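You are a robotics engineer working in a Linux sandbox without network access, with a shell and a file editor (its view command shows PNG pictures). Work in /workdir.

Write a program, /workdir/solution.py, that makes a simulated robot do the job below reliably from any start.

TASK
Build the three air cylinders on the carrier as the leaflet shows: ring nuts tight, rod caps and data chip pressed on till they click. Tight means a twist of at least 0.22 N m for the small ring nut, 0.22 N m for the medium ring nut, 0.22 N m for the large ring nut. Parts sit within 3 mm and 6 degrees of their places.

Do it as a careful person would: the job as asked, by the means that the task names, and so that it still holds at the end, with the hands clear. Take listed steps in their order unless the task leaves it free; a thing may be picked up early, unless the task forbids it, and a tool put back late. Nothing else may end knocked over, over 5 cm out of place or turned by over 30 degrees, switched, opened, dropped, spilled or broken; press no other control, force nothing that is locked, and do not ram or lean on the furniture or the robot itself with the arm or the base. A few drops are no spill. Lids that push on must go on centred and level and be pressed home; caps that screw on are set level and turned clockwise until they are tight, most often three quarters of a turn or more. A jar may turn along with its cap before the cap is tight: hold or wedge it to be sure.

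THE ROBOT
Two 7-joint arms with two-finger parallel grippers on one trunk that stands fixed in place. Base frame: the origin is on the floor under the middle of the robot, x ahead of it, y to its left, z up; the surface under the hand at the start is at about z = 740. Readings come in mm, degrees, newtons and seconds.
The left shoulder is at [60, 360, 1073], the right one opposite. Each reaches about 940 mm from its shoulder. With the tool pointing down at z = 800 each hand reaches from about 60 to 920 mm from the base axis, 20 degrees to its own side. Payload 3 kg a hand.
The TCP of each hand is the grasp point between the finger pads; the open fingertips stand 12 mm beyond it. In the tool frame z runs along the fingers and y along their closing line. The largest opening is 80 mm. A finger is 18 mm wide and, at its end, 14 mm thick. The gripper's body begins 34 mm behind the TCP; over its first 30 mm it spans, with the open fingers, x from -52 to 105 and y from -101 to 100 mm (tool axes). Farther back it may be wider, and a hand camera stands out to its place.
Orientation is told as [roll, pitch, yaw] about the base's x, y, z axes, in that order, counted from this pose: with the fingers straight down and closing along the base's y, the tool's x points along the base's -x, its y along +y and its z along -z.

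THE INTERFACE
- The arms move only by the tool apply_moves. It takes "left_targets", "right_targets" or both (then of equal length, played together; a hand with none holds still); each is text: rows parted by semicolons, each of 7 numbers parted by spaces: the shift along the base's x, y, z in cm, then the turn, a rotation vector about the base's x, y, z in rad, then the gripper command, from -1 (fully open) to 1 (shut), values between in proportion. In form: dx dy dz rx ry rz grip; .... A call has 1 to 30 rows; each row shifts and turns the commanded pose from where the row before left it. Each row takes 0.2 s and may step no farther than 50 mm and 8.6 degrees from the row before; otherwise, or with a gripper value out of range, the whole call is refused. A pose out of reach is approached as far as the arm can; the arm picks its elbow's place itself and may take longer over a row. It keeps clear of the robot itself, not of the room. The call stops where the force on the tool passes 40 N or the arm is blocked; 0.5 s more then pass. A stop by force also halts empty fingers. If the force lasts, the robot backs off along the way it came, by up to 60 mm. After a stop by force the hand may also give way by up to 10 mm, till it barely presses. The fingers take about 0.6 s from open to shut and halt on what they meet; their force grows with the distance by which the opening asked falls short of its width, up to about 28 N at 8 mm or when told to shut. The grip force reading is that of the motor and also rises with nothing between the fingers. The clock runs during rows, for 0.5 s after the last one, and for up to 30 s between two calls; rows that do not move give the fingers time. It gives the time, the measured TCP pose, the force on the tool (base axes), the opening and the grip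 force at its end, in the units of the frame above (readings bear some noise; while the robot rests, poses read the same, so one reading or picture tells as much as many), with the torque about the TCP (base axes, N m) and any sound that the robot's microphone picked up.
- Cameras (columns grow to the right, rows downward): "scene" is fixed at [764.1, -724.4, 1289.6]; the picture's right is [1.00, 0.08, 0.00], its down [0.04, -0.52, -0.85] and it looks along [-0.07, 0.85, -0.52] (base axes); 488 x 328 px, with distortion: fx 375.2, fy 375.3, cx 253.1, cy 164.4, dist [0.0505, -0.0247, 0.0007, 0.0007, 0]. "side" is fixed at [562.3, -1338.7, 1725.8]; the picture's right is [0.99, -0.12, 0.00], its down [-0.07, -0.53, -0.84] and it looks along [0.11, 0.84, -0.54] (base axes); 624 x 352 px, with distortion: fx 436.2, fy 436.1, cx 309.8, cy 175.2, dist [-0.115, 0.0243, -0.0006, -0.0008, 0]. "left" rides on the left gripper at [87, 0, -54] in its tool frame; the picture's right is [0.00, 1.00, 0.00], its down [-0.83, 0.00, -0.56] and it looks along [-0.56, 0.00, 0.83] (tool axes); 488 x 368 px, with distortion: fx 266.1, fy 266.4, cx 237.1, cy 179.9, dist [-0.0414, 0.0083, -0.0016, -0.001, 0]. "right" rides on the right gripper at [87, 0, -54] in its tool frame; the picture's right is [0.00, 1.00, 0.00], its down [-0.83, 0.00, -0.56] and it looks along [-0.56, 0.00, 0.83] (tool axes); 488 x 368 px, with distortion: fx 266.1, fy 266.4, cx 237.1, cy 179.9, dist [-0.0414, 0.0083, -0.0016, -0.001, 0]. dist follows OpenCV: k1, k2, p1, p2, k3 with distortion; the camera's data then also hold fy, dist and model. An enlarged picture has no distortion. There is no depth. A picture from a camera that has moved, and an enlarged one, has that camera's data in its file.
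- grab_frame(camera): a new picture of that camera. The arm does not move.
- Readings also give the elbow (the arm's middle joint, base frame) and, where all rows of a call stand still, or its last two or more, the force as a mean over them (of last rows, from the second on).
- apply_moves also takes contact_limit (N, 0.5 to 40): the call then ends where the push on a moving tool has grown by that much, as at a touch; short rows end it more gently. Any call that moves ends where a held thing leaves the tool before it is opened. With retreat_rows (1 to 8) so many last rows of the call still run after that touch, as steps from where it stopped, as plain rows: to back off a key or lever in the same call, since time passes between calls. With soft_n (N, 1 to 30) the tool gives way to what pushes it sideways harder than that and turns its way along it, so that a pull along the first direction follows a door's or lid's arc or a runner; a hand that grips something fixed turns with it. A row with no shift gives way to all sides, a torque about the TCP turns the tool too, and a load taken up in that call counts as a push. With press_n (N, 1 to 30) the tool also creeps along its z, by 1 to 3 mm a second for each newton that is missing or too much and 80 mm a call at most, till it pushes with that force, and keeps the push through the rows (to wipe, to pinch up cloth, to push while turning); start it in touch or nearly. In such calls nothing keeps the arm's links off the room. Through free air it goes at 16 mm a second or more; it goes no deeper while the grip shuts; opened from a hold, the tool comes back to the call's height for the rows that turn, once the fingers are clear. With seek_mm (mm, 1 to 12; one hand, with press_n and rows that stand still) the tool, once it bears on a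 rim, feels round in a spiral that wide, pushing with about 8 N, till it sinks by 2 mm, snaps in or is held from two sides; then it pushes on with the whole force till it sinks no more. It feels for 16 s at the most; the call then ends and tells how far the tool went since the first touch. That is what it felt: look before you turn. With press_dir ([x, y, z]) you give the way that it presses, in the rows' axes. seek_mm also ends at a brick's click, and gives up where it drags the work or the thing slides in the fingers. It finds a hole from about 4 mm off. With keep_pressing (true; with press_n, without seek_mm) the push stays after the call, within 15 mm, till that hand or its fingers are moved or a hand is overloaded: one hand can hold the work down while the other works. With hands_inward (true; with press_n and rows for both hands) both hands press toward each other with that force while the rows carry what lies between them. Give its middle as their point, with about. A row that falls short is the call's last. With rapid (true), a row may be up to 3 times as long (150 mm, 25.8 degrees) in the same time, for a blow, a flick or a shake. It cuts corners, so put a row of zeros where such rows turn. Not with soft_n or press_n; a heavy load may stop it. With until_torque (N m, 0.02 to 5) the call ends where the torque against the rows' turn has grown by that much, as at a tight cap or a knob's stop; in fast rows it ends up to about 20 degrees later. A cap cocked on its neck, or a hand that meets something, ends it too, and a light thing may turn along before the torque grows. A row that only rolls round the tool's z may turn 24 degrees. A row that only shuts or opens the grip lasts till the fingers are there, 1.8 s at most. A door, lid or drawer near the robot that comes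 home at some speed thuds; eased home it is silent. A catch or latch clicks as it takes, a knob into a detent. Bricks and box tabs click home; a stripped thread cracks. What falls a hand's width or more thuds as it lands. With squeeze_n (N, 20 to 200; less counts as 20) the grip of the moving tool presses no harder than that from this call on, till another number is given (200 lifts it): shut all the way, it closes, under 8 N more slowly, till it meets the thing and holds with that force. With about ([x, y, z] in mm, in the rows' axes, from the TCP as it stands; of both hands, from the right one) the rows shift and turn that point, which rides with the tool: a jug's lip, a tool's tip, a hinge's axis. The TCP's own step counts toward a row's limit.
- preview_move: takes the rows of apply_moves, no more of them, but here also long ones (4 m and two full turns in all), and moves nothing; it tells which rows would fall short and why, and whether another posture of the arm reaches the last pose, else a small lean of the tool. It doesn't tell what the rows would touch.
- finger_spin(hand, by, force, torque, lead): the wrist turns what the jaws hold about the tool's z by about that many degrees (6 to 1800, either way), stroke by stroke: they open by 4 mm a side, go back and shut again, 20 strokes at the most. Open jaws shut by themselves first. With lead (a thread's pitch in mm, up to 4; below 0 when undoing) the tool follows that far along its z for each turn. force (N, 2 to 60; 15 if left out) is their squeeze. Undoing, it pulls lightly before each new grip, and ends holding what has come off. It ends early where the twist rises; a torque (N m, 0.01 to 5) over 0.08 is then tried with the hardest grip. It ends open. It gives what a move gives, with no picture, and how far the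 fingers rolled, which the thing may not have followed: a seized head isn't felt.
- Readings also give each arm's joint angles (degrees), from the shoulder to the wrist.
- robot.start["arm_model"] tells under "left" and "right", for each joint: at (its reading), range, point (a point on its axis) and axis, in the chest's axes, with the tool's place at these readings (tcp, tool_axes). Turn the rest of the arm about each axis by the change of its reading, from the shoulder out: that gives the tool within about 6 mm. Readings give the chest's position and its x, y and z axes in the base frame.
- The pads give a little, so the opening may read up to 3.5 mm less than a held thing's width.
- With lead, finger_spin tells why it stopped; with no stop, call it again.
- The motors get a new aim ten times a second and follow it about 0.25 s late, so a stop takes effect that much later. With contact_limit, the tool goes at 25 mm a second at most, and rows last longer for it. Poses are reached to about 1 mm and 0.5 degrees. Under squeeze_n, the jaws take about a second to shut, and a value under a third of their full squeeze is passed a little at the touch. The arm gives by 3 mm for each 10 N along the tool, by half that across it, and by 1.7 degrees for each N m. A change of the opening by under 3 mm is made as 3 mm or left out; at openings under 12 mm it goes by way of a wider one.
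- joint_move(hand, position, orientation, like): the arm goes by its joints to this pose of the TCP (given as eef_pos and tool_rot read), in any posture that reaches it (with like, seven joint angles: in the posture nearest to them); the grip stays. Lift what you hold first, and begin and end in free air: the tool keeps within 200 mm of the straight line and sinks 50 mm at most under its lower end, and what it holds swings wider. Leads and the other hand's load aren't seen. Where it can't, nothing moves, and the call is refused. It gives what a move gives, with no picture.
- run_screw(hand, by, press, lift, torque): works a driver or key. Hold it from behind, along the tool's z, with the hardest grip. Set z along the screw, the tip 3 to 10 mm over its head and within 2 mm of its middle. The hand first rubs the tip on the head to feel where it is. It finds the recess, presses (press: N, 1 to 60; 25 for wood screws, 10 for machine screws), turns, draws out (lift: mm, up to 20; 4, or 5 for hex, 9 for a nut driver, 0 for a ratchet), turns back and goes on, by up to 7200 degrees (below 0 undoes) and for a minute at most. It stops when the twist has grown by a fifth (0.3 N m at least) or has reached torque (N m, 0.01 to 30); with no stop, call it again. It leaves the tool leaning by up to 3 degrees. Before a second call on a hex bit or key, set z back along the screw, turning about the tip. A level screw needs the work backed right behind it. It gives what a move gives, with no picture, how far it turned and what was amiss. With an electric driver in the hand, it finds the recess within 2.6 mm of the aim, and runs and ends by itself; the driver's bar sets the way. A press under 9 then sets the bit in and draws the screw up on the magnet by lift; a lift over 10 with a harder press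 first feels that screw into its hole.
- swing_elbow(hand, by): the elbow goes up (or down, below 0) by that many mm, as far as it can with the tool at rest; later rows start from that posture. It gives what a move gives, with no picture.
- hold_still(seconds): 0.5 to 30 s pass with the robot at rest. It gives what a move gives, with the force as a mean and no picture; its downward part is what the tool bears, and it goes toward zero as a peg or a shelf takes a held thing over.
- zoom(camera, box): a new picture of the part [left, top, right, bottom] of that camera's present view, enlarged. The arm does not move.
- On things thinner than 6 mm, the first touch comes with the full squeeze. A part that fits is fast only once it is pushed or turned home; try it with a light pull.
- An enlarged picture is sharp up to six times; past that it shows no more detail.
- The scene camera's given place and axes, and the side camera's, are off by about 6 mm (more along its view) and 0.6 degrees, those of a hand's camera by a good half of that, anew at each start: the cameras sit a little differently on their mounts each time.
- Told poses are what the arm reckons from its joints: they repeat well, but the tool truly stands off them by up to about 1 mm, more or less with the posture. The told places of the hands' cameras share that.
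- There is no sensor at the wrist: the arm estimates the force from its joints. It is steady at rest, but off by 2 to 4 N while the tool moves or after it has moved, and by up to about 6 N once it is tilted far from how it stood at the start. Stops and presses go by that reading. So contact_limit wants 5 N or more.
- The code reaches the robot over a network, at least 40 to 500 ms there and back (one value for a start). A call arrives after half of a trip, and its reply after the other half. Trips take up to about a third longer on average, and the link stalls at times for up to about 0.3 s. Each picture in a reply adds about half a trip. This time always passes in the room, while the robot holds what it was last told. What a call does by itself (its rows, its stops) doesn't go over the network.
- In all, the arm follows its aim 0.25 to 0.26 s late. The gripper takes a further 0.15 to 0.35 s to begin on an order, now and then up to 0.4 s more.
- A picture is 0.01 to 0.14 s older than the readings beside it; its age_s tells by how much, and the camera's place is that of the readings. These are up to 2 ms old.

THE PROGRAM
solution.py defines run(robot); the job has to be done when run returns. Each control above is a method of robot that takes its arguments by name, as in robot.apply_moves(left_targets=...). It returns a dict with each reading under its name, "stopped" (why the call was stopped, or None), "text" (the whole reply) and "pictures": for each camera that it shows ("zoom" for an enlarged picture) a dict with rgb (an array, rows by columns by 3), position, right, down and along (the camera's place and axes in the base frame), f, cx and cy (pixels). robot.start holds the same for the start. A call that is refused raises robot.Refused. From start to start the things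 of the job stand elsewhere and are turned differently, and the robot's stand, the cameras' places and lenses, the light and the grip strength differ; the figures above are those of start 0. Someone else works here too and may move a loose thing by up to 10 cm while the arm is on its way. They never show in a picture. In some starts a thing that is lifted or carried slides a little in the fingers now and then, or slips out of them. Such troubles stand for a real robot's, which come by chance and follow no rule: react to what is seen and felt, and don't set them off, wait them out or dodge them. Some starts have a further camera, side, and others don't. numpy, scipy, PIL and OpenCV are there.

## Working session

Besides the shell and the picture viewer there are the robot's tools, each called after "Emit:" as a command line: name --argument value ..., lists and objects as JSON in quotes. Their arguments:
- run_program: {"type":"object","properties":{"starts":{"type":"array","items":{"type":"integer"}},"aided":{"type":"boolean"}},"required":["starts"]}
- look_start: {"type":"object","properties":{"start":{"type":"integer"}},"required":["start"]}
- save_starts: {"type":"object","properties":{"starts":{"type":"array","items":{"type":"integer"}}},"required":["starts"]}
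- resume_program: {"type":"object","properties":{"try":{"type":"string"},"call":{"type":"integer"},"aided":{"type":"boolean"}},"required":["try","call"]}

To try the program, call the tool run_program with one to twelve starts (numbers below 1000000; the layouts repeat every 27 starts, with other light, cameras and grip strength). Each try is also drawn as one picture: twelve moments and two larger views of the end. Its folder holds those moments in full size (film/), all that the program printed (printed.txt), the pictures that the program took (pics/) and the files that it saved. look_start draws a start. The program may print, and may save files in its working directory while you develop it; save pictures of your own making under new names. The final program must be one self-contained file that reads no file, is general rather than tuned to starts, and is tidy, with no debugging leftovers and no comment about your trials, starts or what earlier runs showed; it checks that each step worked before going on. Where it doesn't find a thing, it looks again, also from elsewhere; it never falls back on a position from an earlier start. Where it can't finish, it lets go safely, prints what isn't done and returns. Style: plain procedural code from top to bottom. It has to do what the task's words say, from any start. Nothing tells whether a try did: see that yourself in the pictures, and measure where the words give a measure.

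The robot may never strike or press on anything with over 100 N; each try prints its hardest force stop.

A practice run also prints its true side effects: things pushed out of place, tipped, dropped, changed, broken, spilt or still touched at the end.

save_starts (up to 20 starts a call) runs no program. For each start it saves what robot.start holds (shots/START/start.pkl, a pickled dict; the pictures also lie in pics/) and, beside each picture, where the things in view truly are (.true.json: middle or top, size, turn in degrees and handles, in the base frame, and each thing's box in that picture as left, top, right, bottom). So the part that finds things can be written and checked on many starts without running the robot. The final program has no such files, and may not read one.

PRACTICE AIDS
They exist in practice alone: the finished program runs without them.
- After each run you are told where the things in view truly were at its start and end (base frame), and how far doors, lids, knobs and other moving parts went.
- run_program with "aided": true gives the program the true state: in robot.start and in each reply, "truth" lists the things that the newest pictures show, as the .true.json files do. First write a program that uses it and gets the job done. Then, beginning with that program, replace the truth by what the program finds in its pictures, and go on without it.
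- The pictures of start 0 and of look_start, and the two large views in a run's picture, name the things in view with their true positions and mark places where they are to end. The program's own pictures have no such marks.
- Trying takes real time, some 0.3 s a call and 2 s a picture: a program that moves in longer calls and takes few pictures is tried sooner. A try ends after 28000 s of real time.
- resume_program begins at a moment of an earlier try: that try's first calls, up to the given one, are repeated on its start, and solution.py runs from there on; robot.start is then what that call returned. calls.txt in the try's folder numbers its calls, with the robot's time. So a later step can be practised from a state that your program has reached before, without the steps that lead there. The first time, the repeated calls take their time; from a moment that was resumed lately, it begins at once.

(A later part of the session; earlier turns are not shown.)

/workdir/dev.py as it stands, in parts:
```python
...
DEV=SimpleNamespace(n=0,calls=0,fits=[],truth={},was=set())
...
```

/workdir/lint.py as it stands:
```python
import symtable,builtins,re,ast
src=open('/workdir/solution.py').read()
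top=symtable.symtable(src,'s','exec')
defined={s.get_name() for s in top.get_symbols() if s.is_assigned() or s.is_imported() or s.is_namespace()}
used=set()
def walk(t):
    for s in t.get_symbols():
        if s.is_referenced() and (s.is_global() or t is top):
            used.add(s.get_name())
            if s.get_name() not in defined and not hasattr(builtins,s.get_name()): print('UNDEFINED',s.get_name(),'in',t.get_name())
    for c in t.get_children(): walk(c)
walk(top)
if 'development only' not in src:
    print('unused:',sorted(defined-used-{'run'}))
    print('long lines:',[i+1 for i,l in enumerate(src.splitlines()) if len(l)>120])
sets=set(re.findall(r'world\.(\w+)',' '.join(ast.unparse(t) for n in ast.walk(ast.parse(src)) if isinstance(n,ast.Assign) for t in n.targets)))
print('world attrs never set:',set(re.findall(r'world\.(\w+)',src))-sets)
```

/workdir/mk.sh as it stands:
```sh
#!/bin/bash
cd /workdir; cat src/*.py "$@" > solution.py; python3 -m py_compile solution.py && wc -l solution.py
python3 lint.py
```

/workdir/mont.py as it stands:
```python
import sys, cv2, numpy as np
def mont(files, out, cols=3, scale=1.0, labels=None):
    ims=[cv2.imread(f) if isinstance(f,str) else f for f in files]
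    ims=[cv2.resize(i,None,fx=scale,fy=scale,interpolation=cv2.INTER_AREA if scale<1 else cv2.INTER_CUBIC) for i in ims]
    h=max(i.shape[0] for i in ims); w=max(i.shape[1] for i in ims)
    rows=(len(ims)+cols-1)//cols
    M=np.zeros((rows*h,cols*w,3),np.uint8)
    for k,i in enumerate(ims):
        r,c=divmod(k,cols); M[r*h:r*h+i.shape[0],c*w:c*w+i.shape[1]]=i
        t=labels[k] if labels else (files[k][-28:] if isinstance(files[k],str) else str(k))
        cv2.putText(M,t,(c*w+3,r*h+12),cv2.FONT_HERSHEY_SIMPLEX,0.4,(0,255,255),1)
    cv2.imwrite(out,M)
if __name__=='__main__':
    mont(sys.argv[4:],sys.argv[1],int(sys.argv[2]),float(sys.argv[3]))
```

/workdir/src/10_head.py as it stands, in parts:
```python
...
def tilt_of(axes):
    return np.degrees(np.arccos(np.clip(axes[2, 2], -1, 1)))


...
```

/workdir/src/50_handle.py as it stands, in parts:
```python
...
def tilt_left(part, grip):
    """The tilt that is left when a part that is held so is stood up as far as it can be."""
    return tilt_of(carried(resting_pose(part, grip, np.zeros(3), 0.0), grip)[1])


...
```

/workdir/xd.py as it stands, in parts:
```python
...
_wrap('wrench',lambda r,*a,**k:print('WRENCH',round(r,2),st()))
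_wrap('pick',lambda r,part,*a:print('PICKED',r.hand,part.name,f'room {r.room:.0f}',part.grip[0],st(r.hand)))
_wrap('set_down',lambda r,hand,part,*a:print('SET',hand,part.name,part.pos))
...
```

View /tmp/m.png

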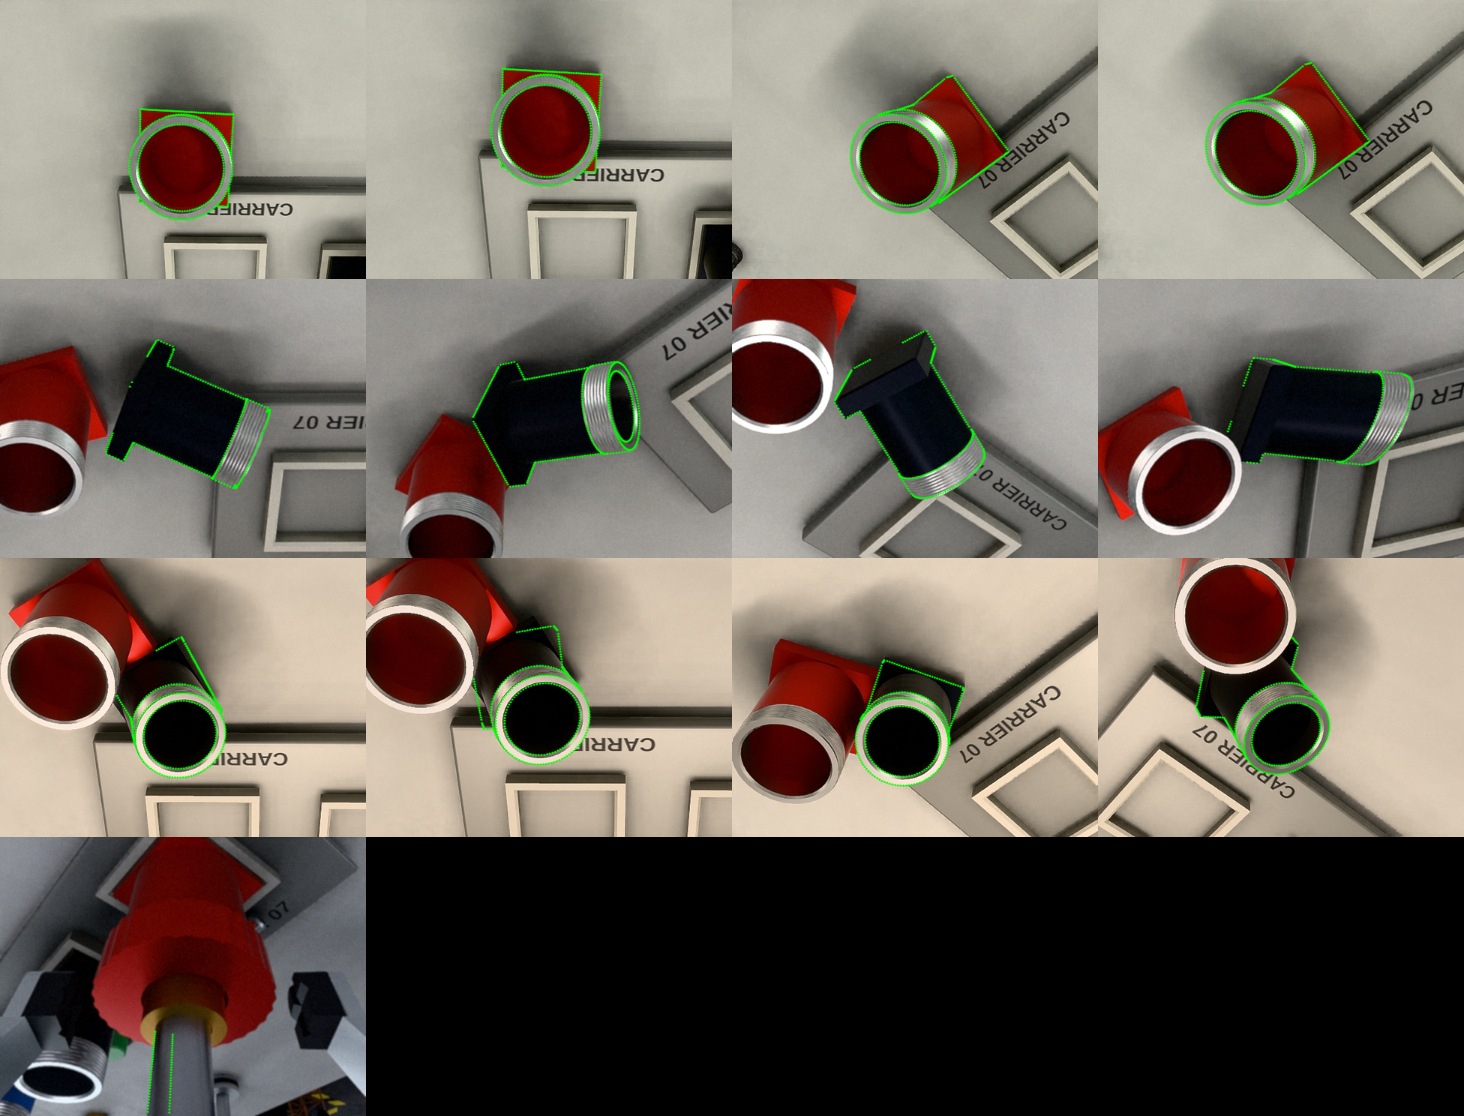

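```bash
cd /workdir && cat >> xd.py <<'EOF'
_identify=identify
def identify(view,part,place,toppled):
    was=DEV.verbose; DEV.verbose=False
    r=_identify(view,part,place,toppled); DEV.verbose=was
    if was: print(f'   ident [{DEV.calls}] {part.name} at {place.round()} -> {r[3].name} {r[0]:.2f} {r[1]+r[2][:,2]*r[3].height/2} tilt {tilt_of(r[2]):.0f}')
    return r
_free_spot=free_spot
def free_spot(hand,part,tilt,keep):
    r=_free_spot(hand,part,tilt,keep); print('SPOT',hand,part.name,tilt,r,'left',round(tilt_left(part,part.grip))); return r
EOF
sed -i "s|_wrap('pick',lambda r,part,\*a:print('PICKED',r.hand,part.name,f'room {r.room:.0f}',part.grip\[0\],st(r.hand)))|_wrap('pick',lambda r,part,*a:print('PICKED',r.hand,part.name,f'room {r.room:.0f}',part.grip[0],part.grip[1][:,2],st(r.hand)) if r else print('REPLAN',part.name,part.axes[:,2]))|" xd.py; ./mk.sh dev.py xd.py xr.py
```

```text
1949 solution.py
world attrs never set: set()
```

Emit:
resume_program --try "031_start20" --call 138 --aided true

```text
start 20: the program ran to its end; ended at 347 s after 41 calls; force stops 0; side effects: none; picture: runs/033_start20/film.png
truly, at the start (base frame, mm): small barrel middle [720.0, 331.0, 771.0], turned -74.0 degrees; small piston middle [581.0, -64.0, 788.0], turned -122.0 degrees; small spring middle [754.0, 416.0, 757.0], turned -96.0 degrees; small guide bush middle [545.0, 359.0, 751.0], turned -96.0 degrees; medium barrel middle [792.0, -43.0, 771.0], turned -76.0 degrees; medium piston middle [571.0, 277.0, 788.0], turned -70.0 degrees; medium spring middle [708.0, -169.0, 757.0], turned -73.0 degrees; medium guide bush middle [701.0, 403.0, 751.0], turned -127.0 degrees; large barrel middle [710.0, -77.0, 771.0], turned -73.0 degrees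; large piston middle [653.0, 298.0, 788.0], turned -84.0 degrees; large spring middle [616.0, -195.0, 757.0], turned -74.0 degrees; large guide bush middle [785.0, 470.0, 751.0], turned -101.0 degrees; small ring nut middle [782.0, -152.0, 748.0], turned -69.0 degrees; small rod cap middle [543.0, -244.0, 748.0], turned -94.0 degrees; medium ring nut middle [729.0, 608.0, 748.0], turned -94.0 degrees; medium rod cap middle [772.0, -212.0, 748.0], turned -92.0 degrees
truly, at the end (base frame, mm): small barrel middle [766.0, 242.0, 783.0], turned -90.0 degrees; small piston middle [581.0, -64.0, 788.0], turned -122.0 degrees; small spring middle [754.0, 416.0, 757.0], turned -96.0 degrees; small guide bush middle [545.0, 359.0, 751.0], turned -96.0 degrees; medium barrel middle [766.0, 160.0, 783.0], turned -90.0 degrees; medium piston middle [571.0, 277.0, 788.0], turned -70.0 degrees; medium spring middle [708.0, -169.0, 757.0], turned -73.0 degrees; medium guide bush middle [701.0, 403.0, 751.0], turned -127.0 degrees; large barrel middle [710.0, -77.0, 771.0], turned -73.0 degrees; large piston middle [653.0, 298.0, 788.0], turned -84.0 degrees; large spring middle [616.0, -195.0, 757.0], turned -74.0 degrees; large guide bush middle [785.0, 470.0, 751.0], turned -101.0 degrees; small ring nut middle [782.0, -152.0, 748.0], turned -69.0 degrees; small rod cap middle [543.0, -244.0, 748.0], turned -94.0 degrees; medium ring nut middle [729.0, 608.0, 748.0], turned -94.0 degrees; medium rod cap middle [772.0, -212.0, 748.0], turned -92.0 degrees
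!!! LOST medium barrel [668.79 -20.01 825.91] [138] t=248.4 [ 470.   499.4 1020.4   -0.1   -0.1] F=[-0.9, 2.1, 0.1] M=[0.23, -0.12, 0.22] j=[2, -17, -21, 144, -7, 52, -13
cpu 20
```

Emit:
resume_program --try "031_start26" --call 80 --aided true

```text
start 26: the program ran to its end; ended at 222 s after 67 calls; force stops 0; side effects: none; picture: runs/034_start26/film.png
truly, at the start (base frame, mm): small barrel middle [859.0, 324.0, 771.0], turned -105.0 degrees; small piston middle [672.0, -130.0, 788.0], turned -60.0 degrees; small spring middle [734.0, 567.0, 757.0], turned -96.0 degrees; small guide bush middle [682.0, 471.0, 751.0], turned -123.0 degrees; medium barrel middle [740.0, -55.0, 771.0], turned -113.0 degrees; medium piston middle [605.0, 323.0, 788.0], turned -109.0 degrees; medium spring middle [816.0, -30.0, 757.0], turned -74.0 degrees; medium guide bush middle [792.0, 483.0, 751.0], turned -95.0 degrees; large barrel middle [647.0, 13.0, 771.0], turned -62.0 degrees; large piston middle [680.0, 385.0, 788.0], turned -68.0 degrees; large spring middle [628.0, -193.0, 757.0], turned -66.0 degrees; large guide bush middle [917.0, 446.0, 751.0], turned -111.0 degrees; small ring nut middle [783.0, -129.0, 748.0], turned -73.0 degrees; small rod cap middle [616.0, -267.0, 748.0], turned -62.0 degrees; medium ring nut middle [584.0, 460.0, 748.0], turned -106.0 degrees; medium rod cap middle [864.0, -260.0, 748.0], turned -86.0 degrees
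truly, at the end (base frame, mm): small barrel middle [766.0, 242.0, 783.0], turned 0.0 degrees; small piston middle [672.0, -130.0, 788.0], turned -60.0 degrees; small spring middle [734.0, 567.0, 757.0], turned -96.0 degrees; small guide bush middle [682.0, 471.0, 751.0], turned -123.0 degrees; medium barrel middle [740.0, -55.0, 771.0], turned -113.0 degrees; medium piston middle [605.0, 323.0, 788.0], turned -109.0 degrees; medium spring middle [816.0, -30.0, 757.0], turned -74.0 degrees; medium guide bush middle [792.0, 483.0, 751.0], turned -95.0 degrees; large barrel middle [647.0, 13.0, 771.0], turned -62.0 degrees; large piston middle [680.0, 385.0, 788.0], turned -68.0 degrees; large spring middle [628.0, -193.0, 757.0], turned -66.0 degrees; large guide bush middle [917.0, 446.0, 751.0], turned -111.0 degrees; small ring nut middle [783.0, -129.0, 748.0], turned -73.0 degrees; small rod cap middle [616.0, -267.0, 748.0], turned -62.0 degrees; medium ring nut middle [584.0, 460.0, 748.0], turned -106.0 degrees; medium rod cap middle [864.0, -260.0, 748.0], turned -86.0 degrees
!!! LOST small barrel [775.55 250.47 791.53] [80] t=100.9 [775.8 250.7 849.   11.4  -0.3] F=[1.6, 1.0, -0.2] M=[-0.12, 0.06, 0.03] j=[10, 46, -2, 82, 2, 52, 19] w=46.4 gf
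!!! LOST small barrel [719.41 362.69 757.63] [103] t=140.8 [ 758.2   378.5   789.9  -158.44  -12.7 ] F=[1.4, -0.9, 0.4] M=[0.04, 0.1, -0.07] j=[-15, 46, 14, 99, -30, 27, 
cpu 25
```

```bash
cd /workdir; for r in 033 034; do grep -v "^   fit" runs/${r}_*/log.txt | sed -E 's/F=.*j=/j=/' | cut -c1-200; done
```

```text
248.4 [(0.0, False, '/workdir/runs/031_start20/state_lost138.pkl'), (3.700000000000017, True, '/workdir/runs/028_start20/state_large_barrel.pkl'), (25.5, True, '/workdir/runs/031_start20/state_small_b
!!! LOST medium barrel [668.79 -20.01 825.91] [138] t=248.4 [ 470.   499.4 1020.4   -0.1   -0.1] j=[23, 38, 8, 92, -6, 50, 6] w=53.8 gf=0.0 
== state lost138 at call 138
   T {'name': 'medium barrel', 'centre': [703.0, -4.0, 768.0], 'size': [42.0, 42.0, 62.0], 'yaw': -108.0, 'tilt': 74, 'foot_top_z': [740.0, 797.0]}
   ident [146] medium barrel at [708.  -8. 761.] -> medium barrel 0.84 [704.44  -4.33 766.69] tilt 74
!! LOOKED ROUND [668.79 -20.01 825.91]
!!! FOUND medium barrel [704.44  -4.33 766.69] [0.3  0.91 0.28]
PICKED left medium barrel room 10 [-40.3   -0.68  12.51] [ 0.97  0.02 -0.26] [155] t=292.5 [ 707.9    4.7  788.5 -107.7   -0.2] j=[26, 56, 4, 75, -5, 50, -76] w=39.8 gf=27.3 
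SPOT left medium barrel 0 (array([617.96, 105.  , 740.7 ]), np.float64(-124.5614776743107)) left 3
LETGO left tilt 4 wound -99 bend 13 [161] t=307.7 [ 617.5   103.6   812.1  -124.09  -72.  ] j=[62, 50, -24, 102, -59, 66, -37] w=49.7 gf=0.0 
SET left medium barrel [616.6  102.85 740.7 ]
PICKED left medium barrel room 30 [ 1.66  0.49 56.3 ] [ 0. -0. -1.] [170] t=326.4 [618.7 103.2 811.8 -22.2   0.1] j=[37, 34, -12, 112, 13, 35, -6] w=38.3 gf=27.3 
LINED medium barrel [-0.34 -0.4  25.07] [ 1.72  0.48 56.32] [173] t=333.8 [767.5 160.3 822.1  13.1   0.1] j=[29, 53, -18, 78, 18, 52, 20] w=38.3 gf=26.5 
CENTRED 20 [0. 0.] [-0.34 -0.4  25.07]
LOW 0.9 [-0.05 -0.08 12.07] [174] t=336.3 [767.7 160.6 809.1  13.2   0.2] j=[29, 54, -18, 78, 18, 51, 20] w=38.3 gf=26.2 
LETGO left tilt 0 wound 29 bend 51 [176] t=339.1 [767.8 160.4 830.4  13.1   0.2] j=[29, 52, -18, 78, 18, 53, 20] w=50.2 gf=0.0 
== state medium_barrel at call 178
100.9 [(0.0, False, '/workdir/runs/031_start26/state_lost80.pkl'), (13.300000000000011, True, '/workdir/runs/031_start26/state_data_chip.pkl'), (32.5, True, '/workdir/runs/031_start26/state_fail97.pkl
!!! LOST small barrel [775.55 250.47 791.53] [80] t=100.9 [775.8 250.7 849.   11.4  -0.3] j=[-6, -16, -13, 144, -5, 52, -15] w=80.2 gf=0.0 
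== state lost80 at call 80
   T {'name': 'small barrel', 'centre': [849.0, 294.0, 757.0], 'size': [35.0, 35.0, 62.0], 'yaw': -77.0, 'tilt': 91, 'foot_top_z': [739.0, 775.0]}
   ident [86] small barrel at [850. 295. 757.] -> small barrel 0.88 [848.98 294.76 757.12] tilt 91
!! LOOKED ROUND [775.55 250.47 791.53]
!!! FOUND small barrel [848.98 294.76 757.12] [ 0.97  0.23 -0.02]
!! LOOKED ROUND [818.83 287.59 757.66]
PICKED left small barrel room 3 [-41.61   0.57  -6.94] [ 0.97 -0.02  0.24] [97] t=131.1 [ 859.3   298.8   774.8  -166.76  -12.2 ] j=[-6, 67, 17, 62, -28, 43, -148] w=32.3 gf=26.0 
SPOT left small barrel 91 (array([747.9 , 375.  , 740.08]), np.float64(-158.7508373546333)) left 32
LETGO left tilt 91 wound -160 bend 23 [103] t=140.8 [ 758.2   378.5   789.9  -158.44  -12.7 ] j=[-15, 46, 14, 99, -30, 27, -138] w=42.6 gf=0.1 
!!! LOST small barrel [719.41 362.69 757.63] [103] t=140.8 [ 758.2   378.5   789.9  -158.44  -12.7 ] j=[-6, -16, -13, 144, -5, 52, -15] w=80.2 gf=0.0 
== state lost103 at call 103
   T {'name': 'small barrel', 'centre': [749.0, 374.0, 757.0], 'size': [35.0, 35.0, 62.0], 'yaw': -68.0, 'tilt': 91, 'foot_top_z': [739.0, 775.0]}
   ident [113] small barrel at [750. 375. 757.] -> small barrel 0.82 [748.8  374.62 756.58] tilt 92
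!! LOOKED ROUND [719.41 362.69 757.63]
!!! FOUND small barrel [748.8  374.62 756.58] [ 0.93  0.37 -0.04]
SET left small barrel [720.05 363.06 757.69]
PICKED left small barrel room 14 [-38.33  -0.09  16.75] [ 0.94 -0.   -0.35] [122] t=179.0 [ 758.2   378.2   774.3  -157.76   22.  ] j=[-18, 68, 25, 58, -16, 80, -154] w=32.7 gf=25.9 
SPOT left small barrel 0 (array([612.9 , 225.  , 740.08]), np.float64(-113.72124436502092)) left 0
!  [126] stopped in row 12 (left hand): the force on the tool changed by as much as was asked; the commanded pose now l []
LETGO left tilt 0 wound -100 bend 8 [128] t=191.2 [ 611.5   222.7   812.2  -113.79  -69.6 ] j=[39, 41, -8, 111, -70, 72, -30] w=42.6 gf=0.0 
SET left small barrel [612.8  224.53 740.08]
PICKED left small barrel room 30 [-0.8  -0.13 57.13] [ 0. -0. -1.] [137] t=205.4 [611.9 224.5 812.4 -33.8   0. ] j=[11, 28, 2, 123, -2, 29, -18] w=31.9 gf=26.4 
LINED small barrel [-1.47  0.06 24.83] [-0.76 -0.14 57.19] [140] t=211.0 [763.  242.1 822.1 -10.8   0.3] j=[11, 47, -2, 86, 2, 47, -2] w=31.9 gf=26.4 
CENTRED 20 [0. 0.] [ 0.43 -0.04 23.83]
LOW 0.7 [ 0.73 -0.04 11.93] [142] t=214.1 [765.2 242.  809.2 -10.8   0.3] j=[11, 48, -2, 85, 2, 46, -2] w=31.9 gf=25.8 
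LETGO left tilt 0 wound -1 bend 48 [144] t=216.3 [764.2 242.1 830.7 -10.8   0.3] j=[11, 46, -2, 86, 2, 48, -2] w=42.9 gf=0.0 
== state small_barrel at call 146
```

Emit:
resume_program --try "031_start18" --call 179 --aided true

```text
start 18: the program ran to its end; ended at 340 s after 10 calls; force stops 0; side effects: none; picture: runs/035_start18/film.png
truly, at the start (base frame, mm): small barrel middle [836.0, 331.0, 771.0], turned -104.0 degrees; small piston middle [655.0, -86.0, 788.0], turned -103.0 degrees; small spring middle [625.0, 488.0, 757.0], turned -62.0 degrees; small guide bush middle [640.0, 376.0, 751.0], turned -107.0 degrees; medium barrel middle [889.0, 12.0, 771.0], turned -88.0 degrees; medium piston middle [579.0, 368.0, 788.0], turned -92.0 degrees; medium spring middle [839.0, -98.0, 757.0], turned -92.0 degrees; medium guide bush middle [837.0, 433.0, 751.0], turned -97.0 degrees; large barrel middle [583.0, 6.0, 771.0], turned -58.0 degrees; large piston middle [628.0, 304.0, 788.0], turned -106.0 degrees; large spring middle [572.0, -95.0, 757.0], turned -124.0 degrees; large guide bush middle [727.0, 377.0, 751.0], turned -108.0 degrees; small ring nut middle [844.0, -155.0, 748.0], turned -111.0 degrees; small rod cap middle [724.0, -292.0, 748.0], turned -105.0 degrees; medium ring nut middle [714.0, 597.0, 748.0], turned -87.0 degrees; medium rod cap middle [841.0, -231.0, 748.0], turned -63.0 degrees
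truly, at the end (base frame, mm): small barrel middle [766.0, 242.0, 783.0], turned -90.0 degrees; small piston middle [726.0, 108.0, 761.0], turned 148.0 degrees; small spring middle [625.0, 488.0, 757.0], turned -62.0 degrees; small guide bush middle [640.0, 376.0, 751.0], turned -107.0 degrees; medium barrel middle [766.0, 160.0, 783.0], turned 0.0 degrees; medium piston middle [579.0, 368.0, 788.0], turned -92.0 degrees; medium spring middle [839.0, -98.0, 757.0], turned -92.0 degrees; medium guide bush middle [837.0, 433.0, 751.0], turned -97.0 degrees; large barrel middle [766.0, 68.0, 783.0], turned -1.0 degrees; large piston middle [628.0, 304.0, 788.0], turned -106.0 degrees; large spring middle [572.0, -95.0, 757.0], turned -124.0 degrees; large guide bush middle [727.0, 377.0, 751.0], turned -108.0 degrees; small ring nut middle [844.0, -155.0, 748.0], turned -111.0 degrees; small rod cap middle [724.0, -292.0, 748.0], turned -105.0 degrees; medium ring nut middle [714.0, 597.0, 748.0], turned -87.0 degrees; medium rod cap middle [841.0, -231.0, 748.0], turned -63.0 degrees
!!! LOST small piston [757.24 232.23 841.3 ] [179] t=311.6 [758.  232.6 930.6  -0.8  -0.1] F=[1.1, -1.6, 1.1] M=[0.07, 0.03, 0.05] j=[17, 37, -8, 86, 6, 57, 6] w=24.3 gf=
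stopped: neither hand can get at the small piston
cpu 16
```

```bash
cd /workdir; for r in 035; do grep -v "^   fit" runs/${r}_*/log.txt | sed -E 's/F=.*j=/j=/' | cut -c1-200 | head -40; done
```

```text
311.6 [(0.0, False, '/workdir/runs/031_start18/state_lost179.pkl'), (3.7000000000000455, True, '/workdir/runs/028_start18/state_medium_piston.pkl'), (17.700000000000045, True, '/workdir/runs/031_start
!!! LOST small piston [757.24 232.23 841.3 ] [179] t=311.6 [758.  232.6 930.6  -0.8  -0.1] j=[-6, -16, -12, 144, -4, 52, -15] w=80.0 gf=0.1 
== state lost179 at call 179
   T {'name': 'small piston', 'centre': [726.0, 108.0, 761.0], 'size': [24.0, 24.0, 96.0], 'yaw': 148.0, 'tilt': 95, 'foot_top_z': [743.0, 779.0]}
   ident [186] small piston at [722. 108. 749.] -> small piston 0.76 [730.35 106.   753.9 ] tilt 95
!! LOOKED ROUND [757.24 232.23 841.3 ]
!!! FOUND small piston [730.35 106.   753.9 ] [-0.05 -1.   -0.08]
!! LOOKED ROUND [732.55 153.77 757.98]
stopped: neither hand can get at the small piston
```

```bash
cd /workdir && ls runs/035_start18/pics/*.png | xargs -n1 basename | tr '\n' ' '; grep "^   fit" runs/035_start18/log.txt | cut -c1-160; python3 mont.py /tmp/m.png 3 1 $(ls runs/035_start18/pics/*.png | grep -E "left|zoom" | tail -5) runs/035_start18/fits/$(ls runs/035_start18/fits | grep jpg | tail -1)
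```

```text
215_scene.png 217_zoom.png 218_zoom.png 220_left.png 221_zoom.png 224_zoom.png    fit 67 large piston sup=0.77 pos=[628.43 303.56 739.94] d=[-0.02 -0.09  0.  ] tilt=[0. 0.] yaw=-179.2
   fit 68 large guide bush sup=0.96 pos=[727.18 376.76 739.94] d=[ 0.   -0.51 -0.  ] tilt=[0. 0.] yaw=-160.6
   fit 69 small piston (held) sup=0.76 pos=[733.25 155.94 757.47] d=[ 0.69  2.17 -0.51] tilt=[ -4.   -57.08] yaw=68.9
```

View /tmp/m.png

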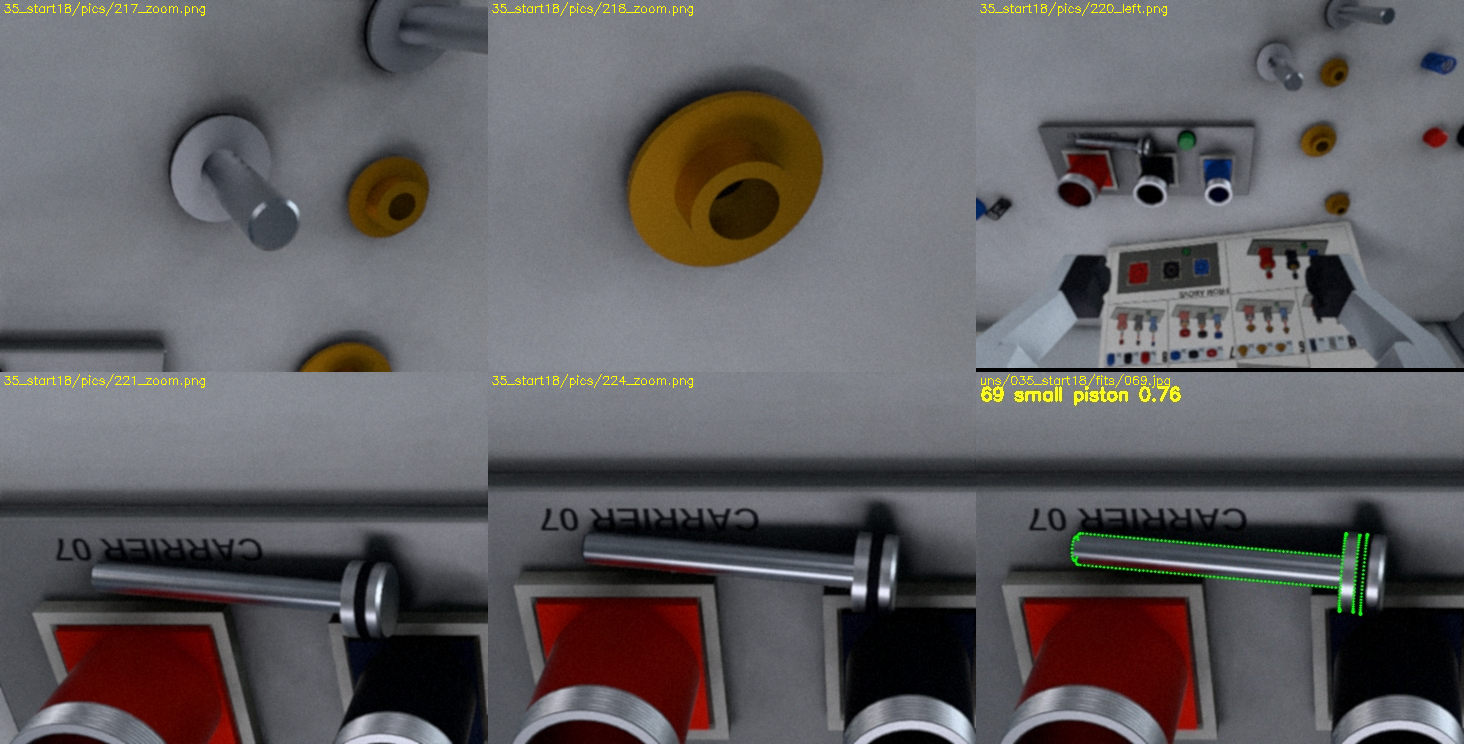

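```bash
cd /workdir && rm -rf bak/src_v3 && cp -r src bak/src_v3 && ./mk.sh dev.py xd.py; df -h /workdir | tail -1; du -sh runs
```

```text
1919 solution.py
world attrs never set: set()
/dev/vda        252G   11G   71G  14% /
9.4G	runs
```

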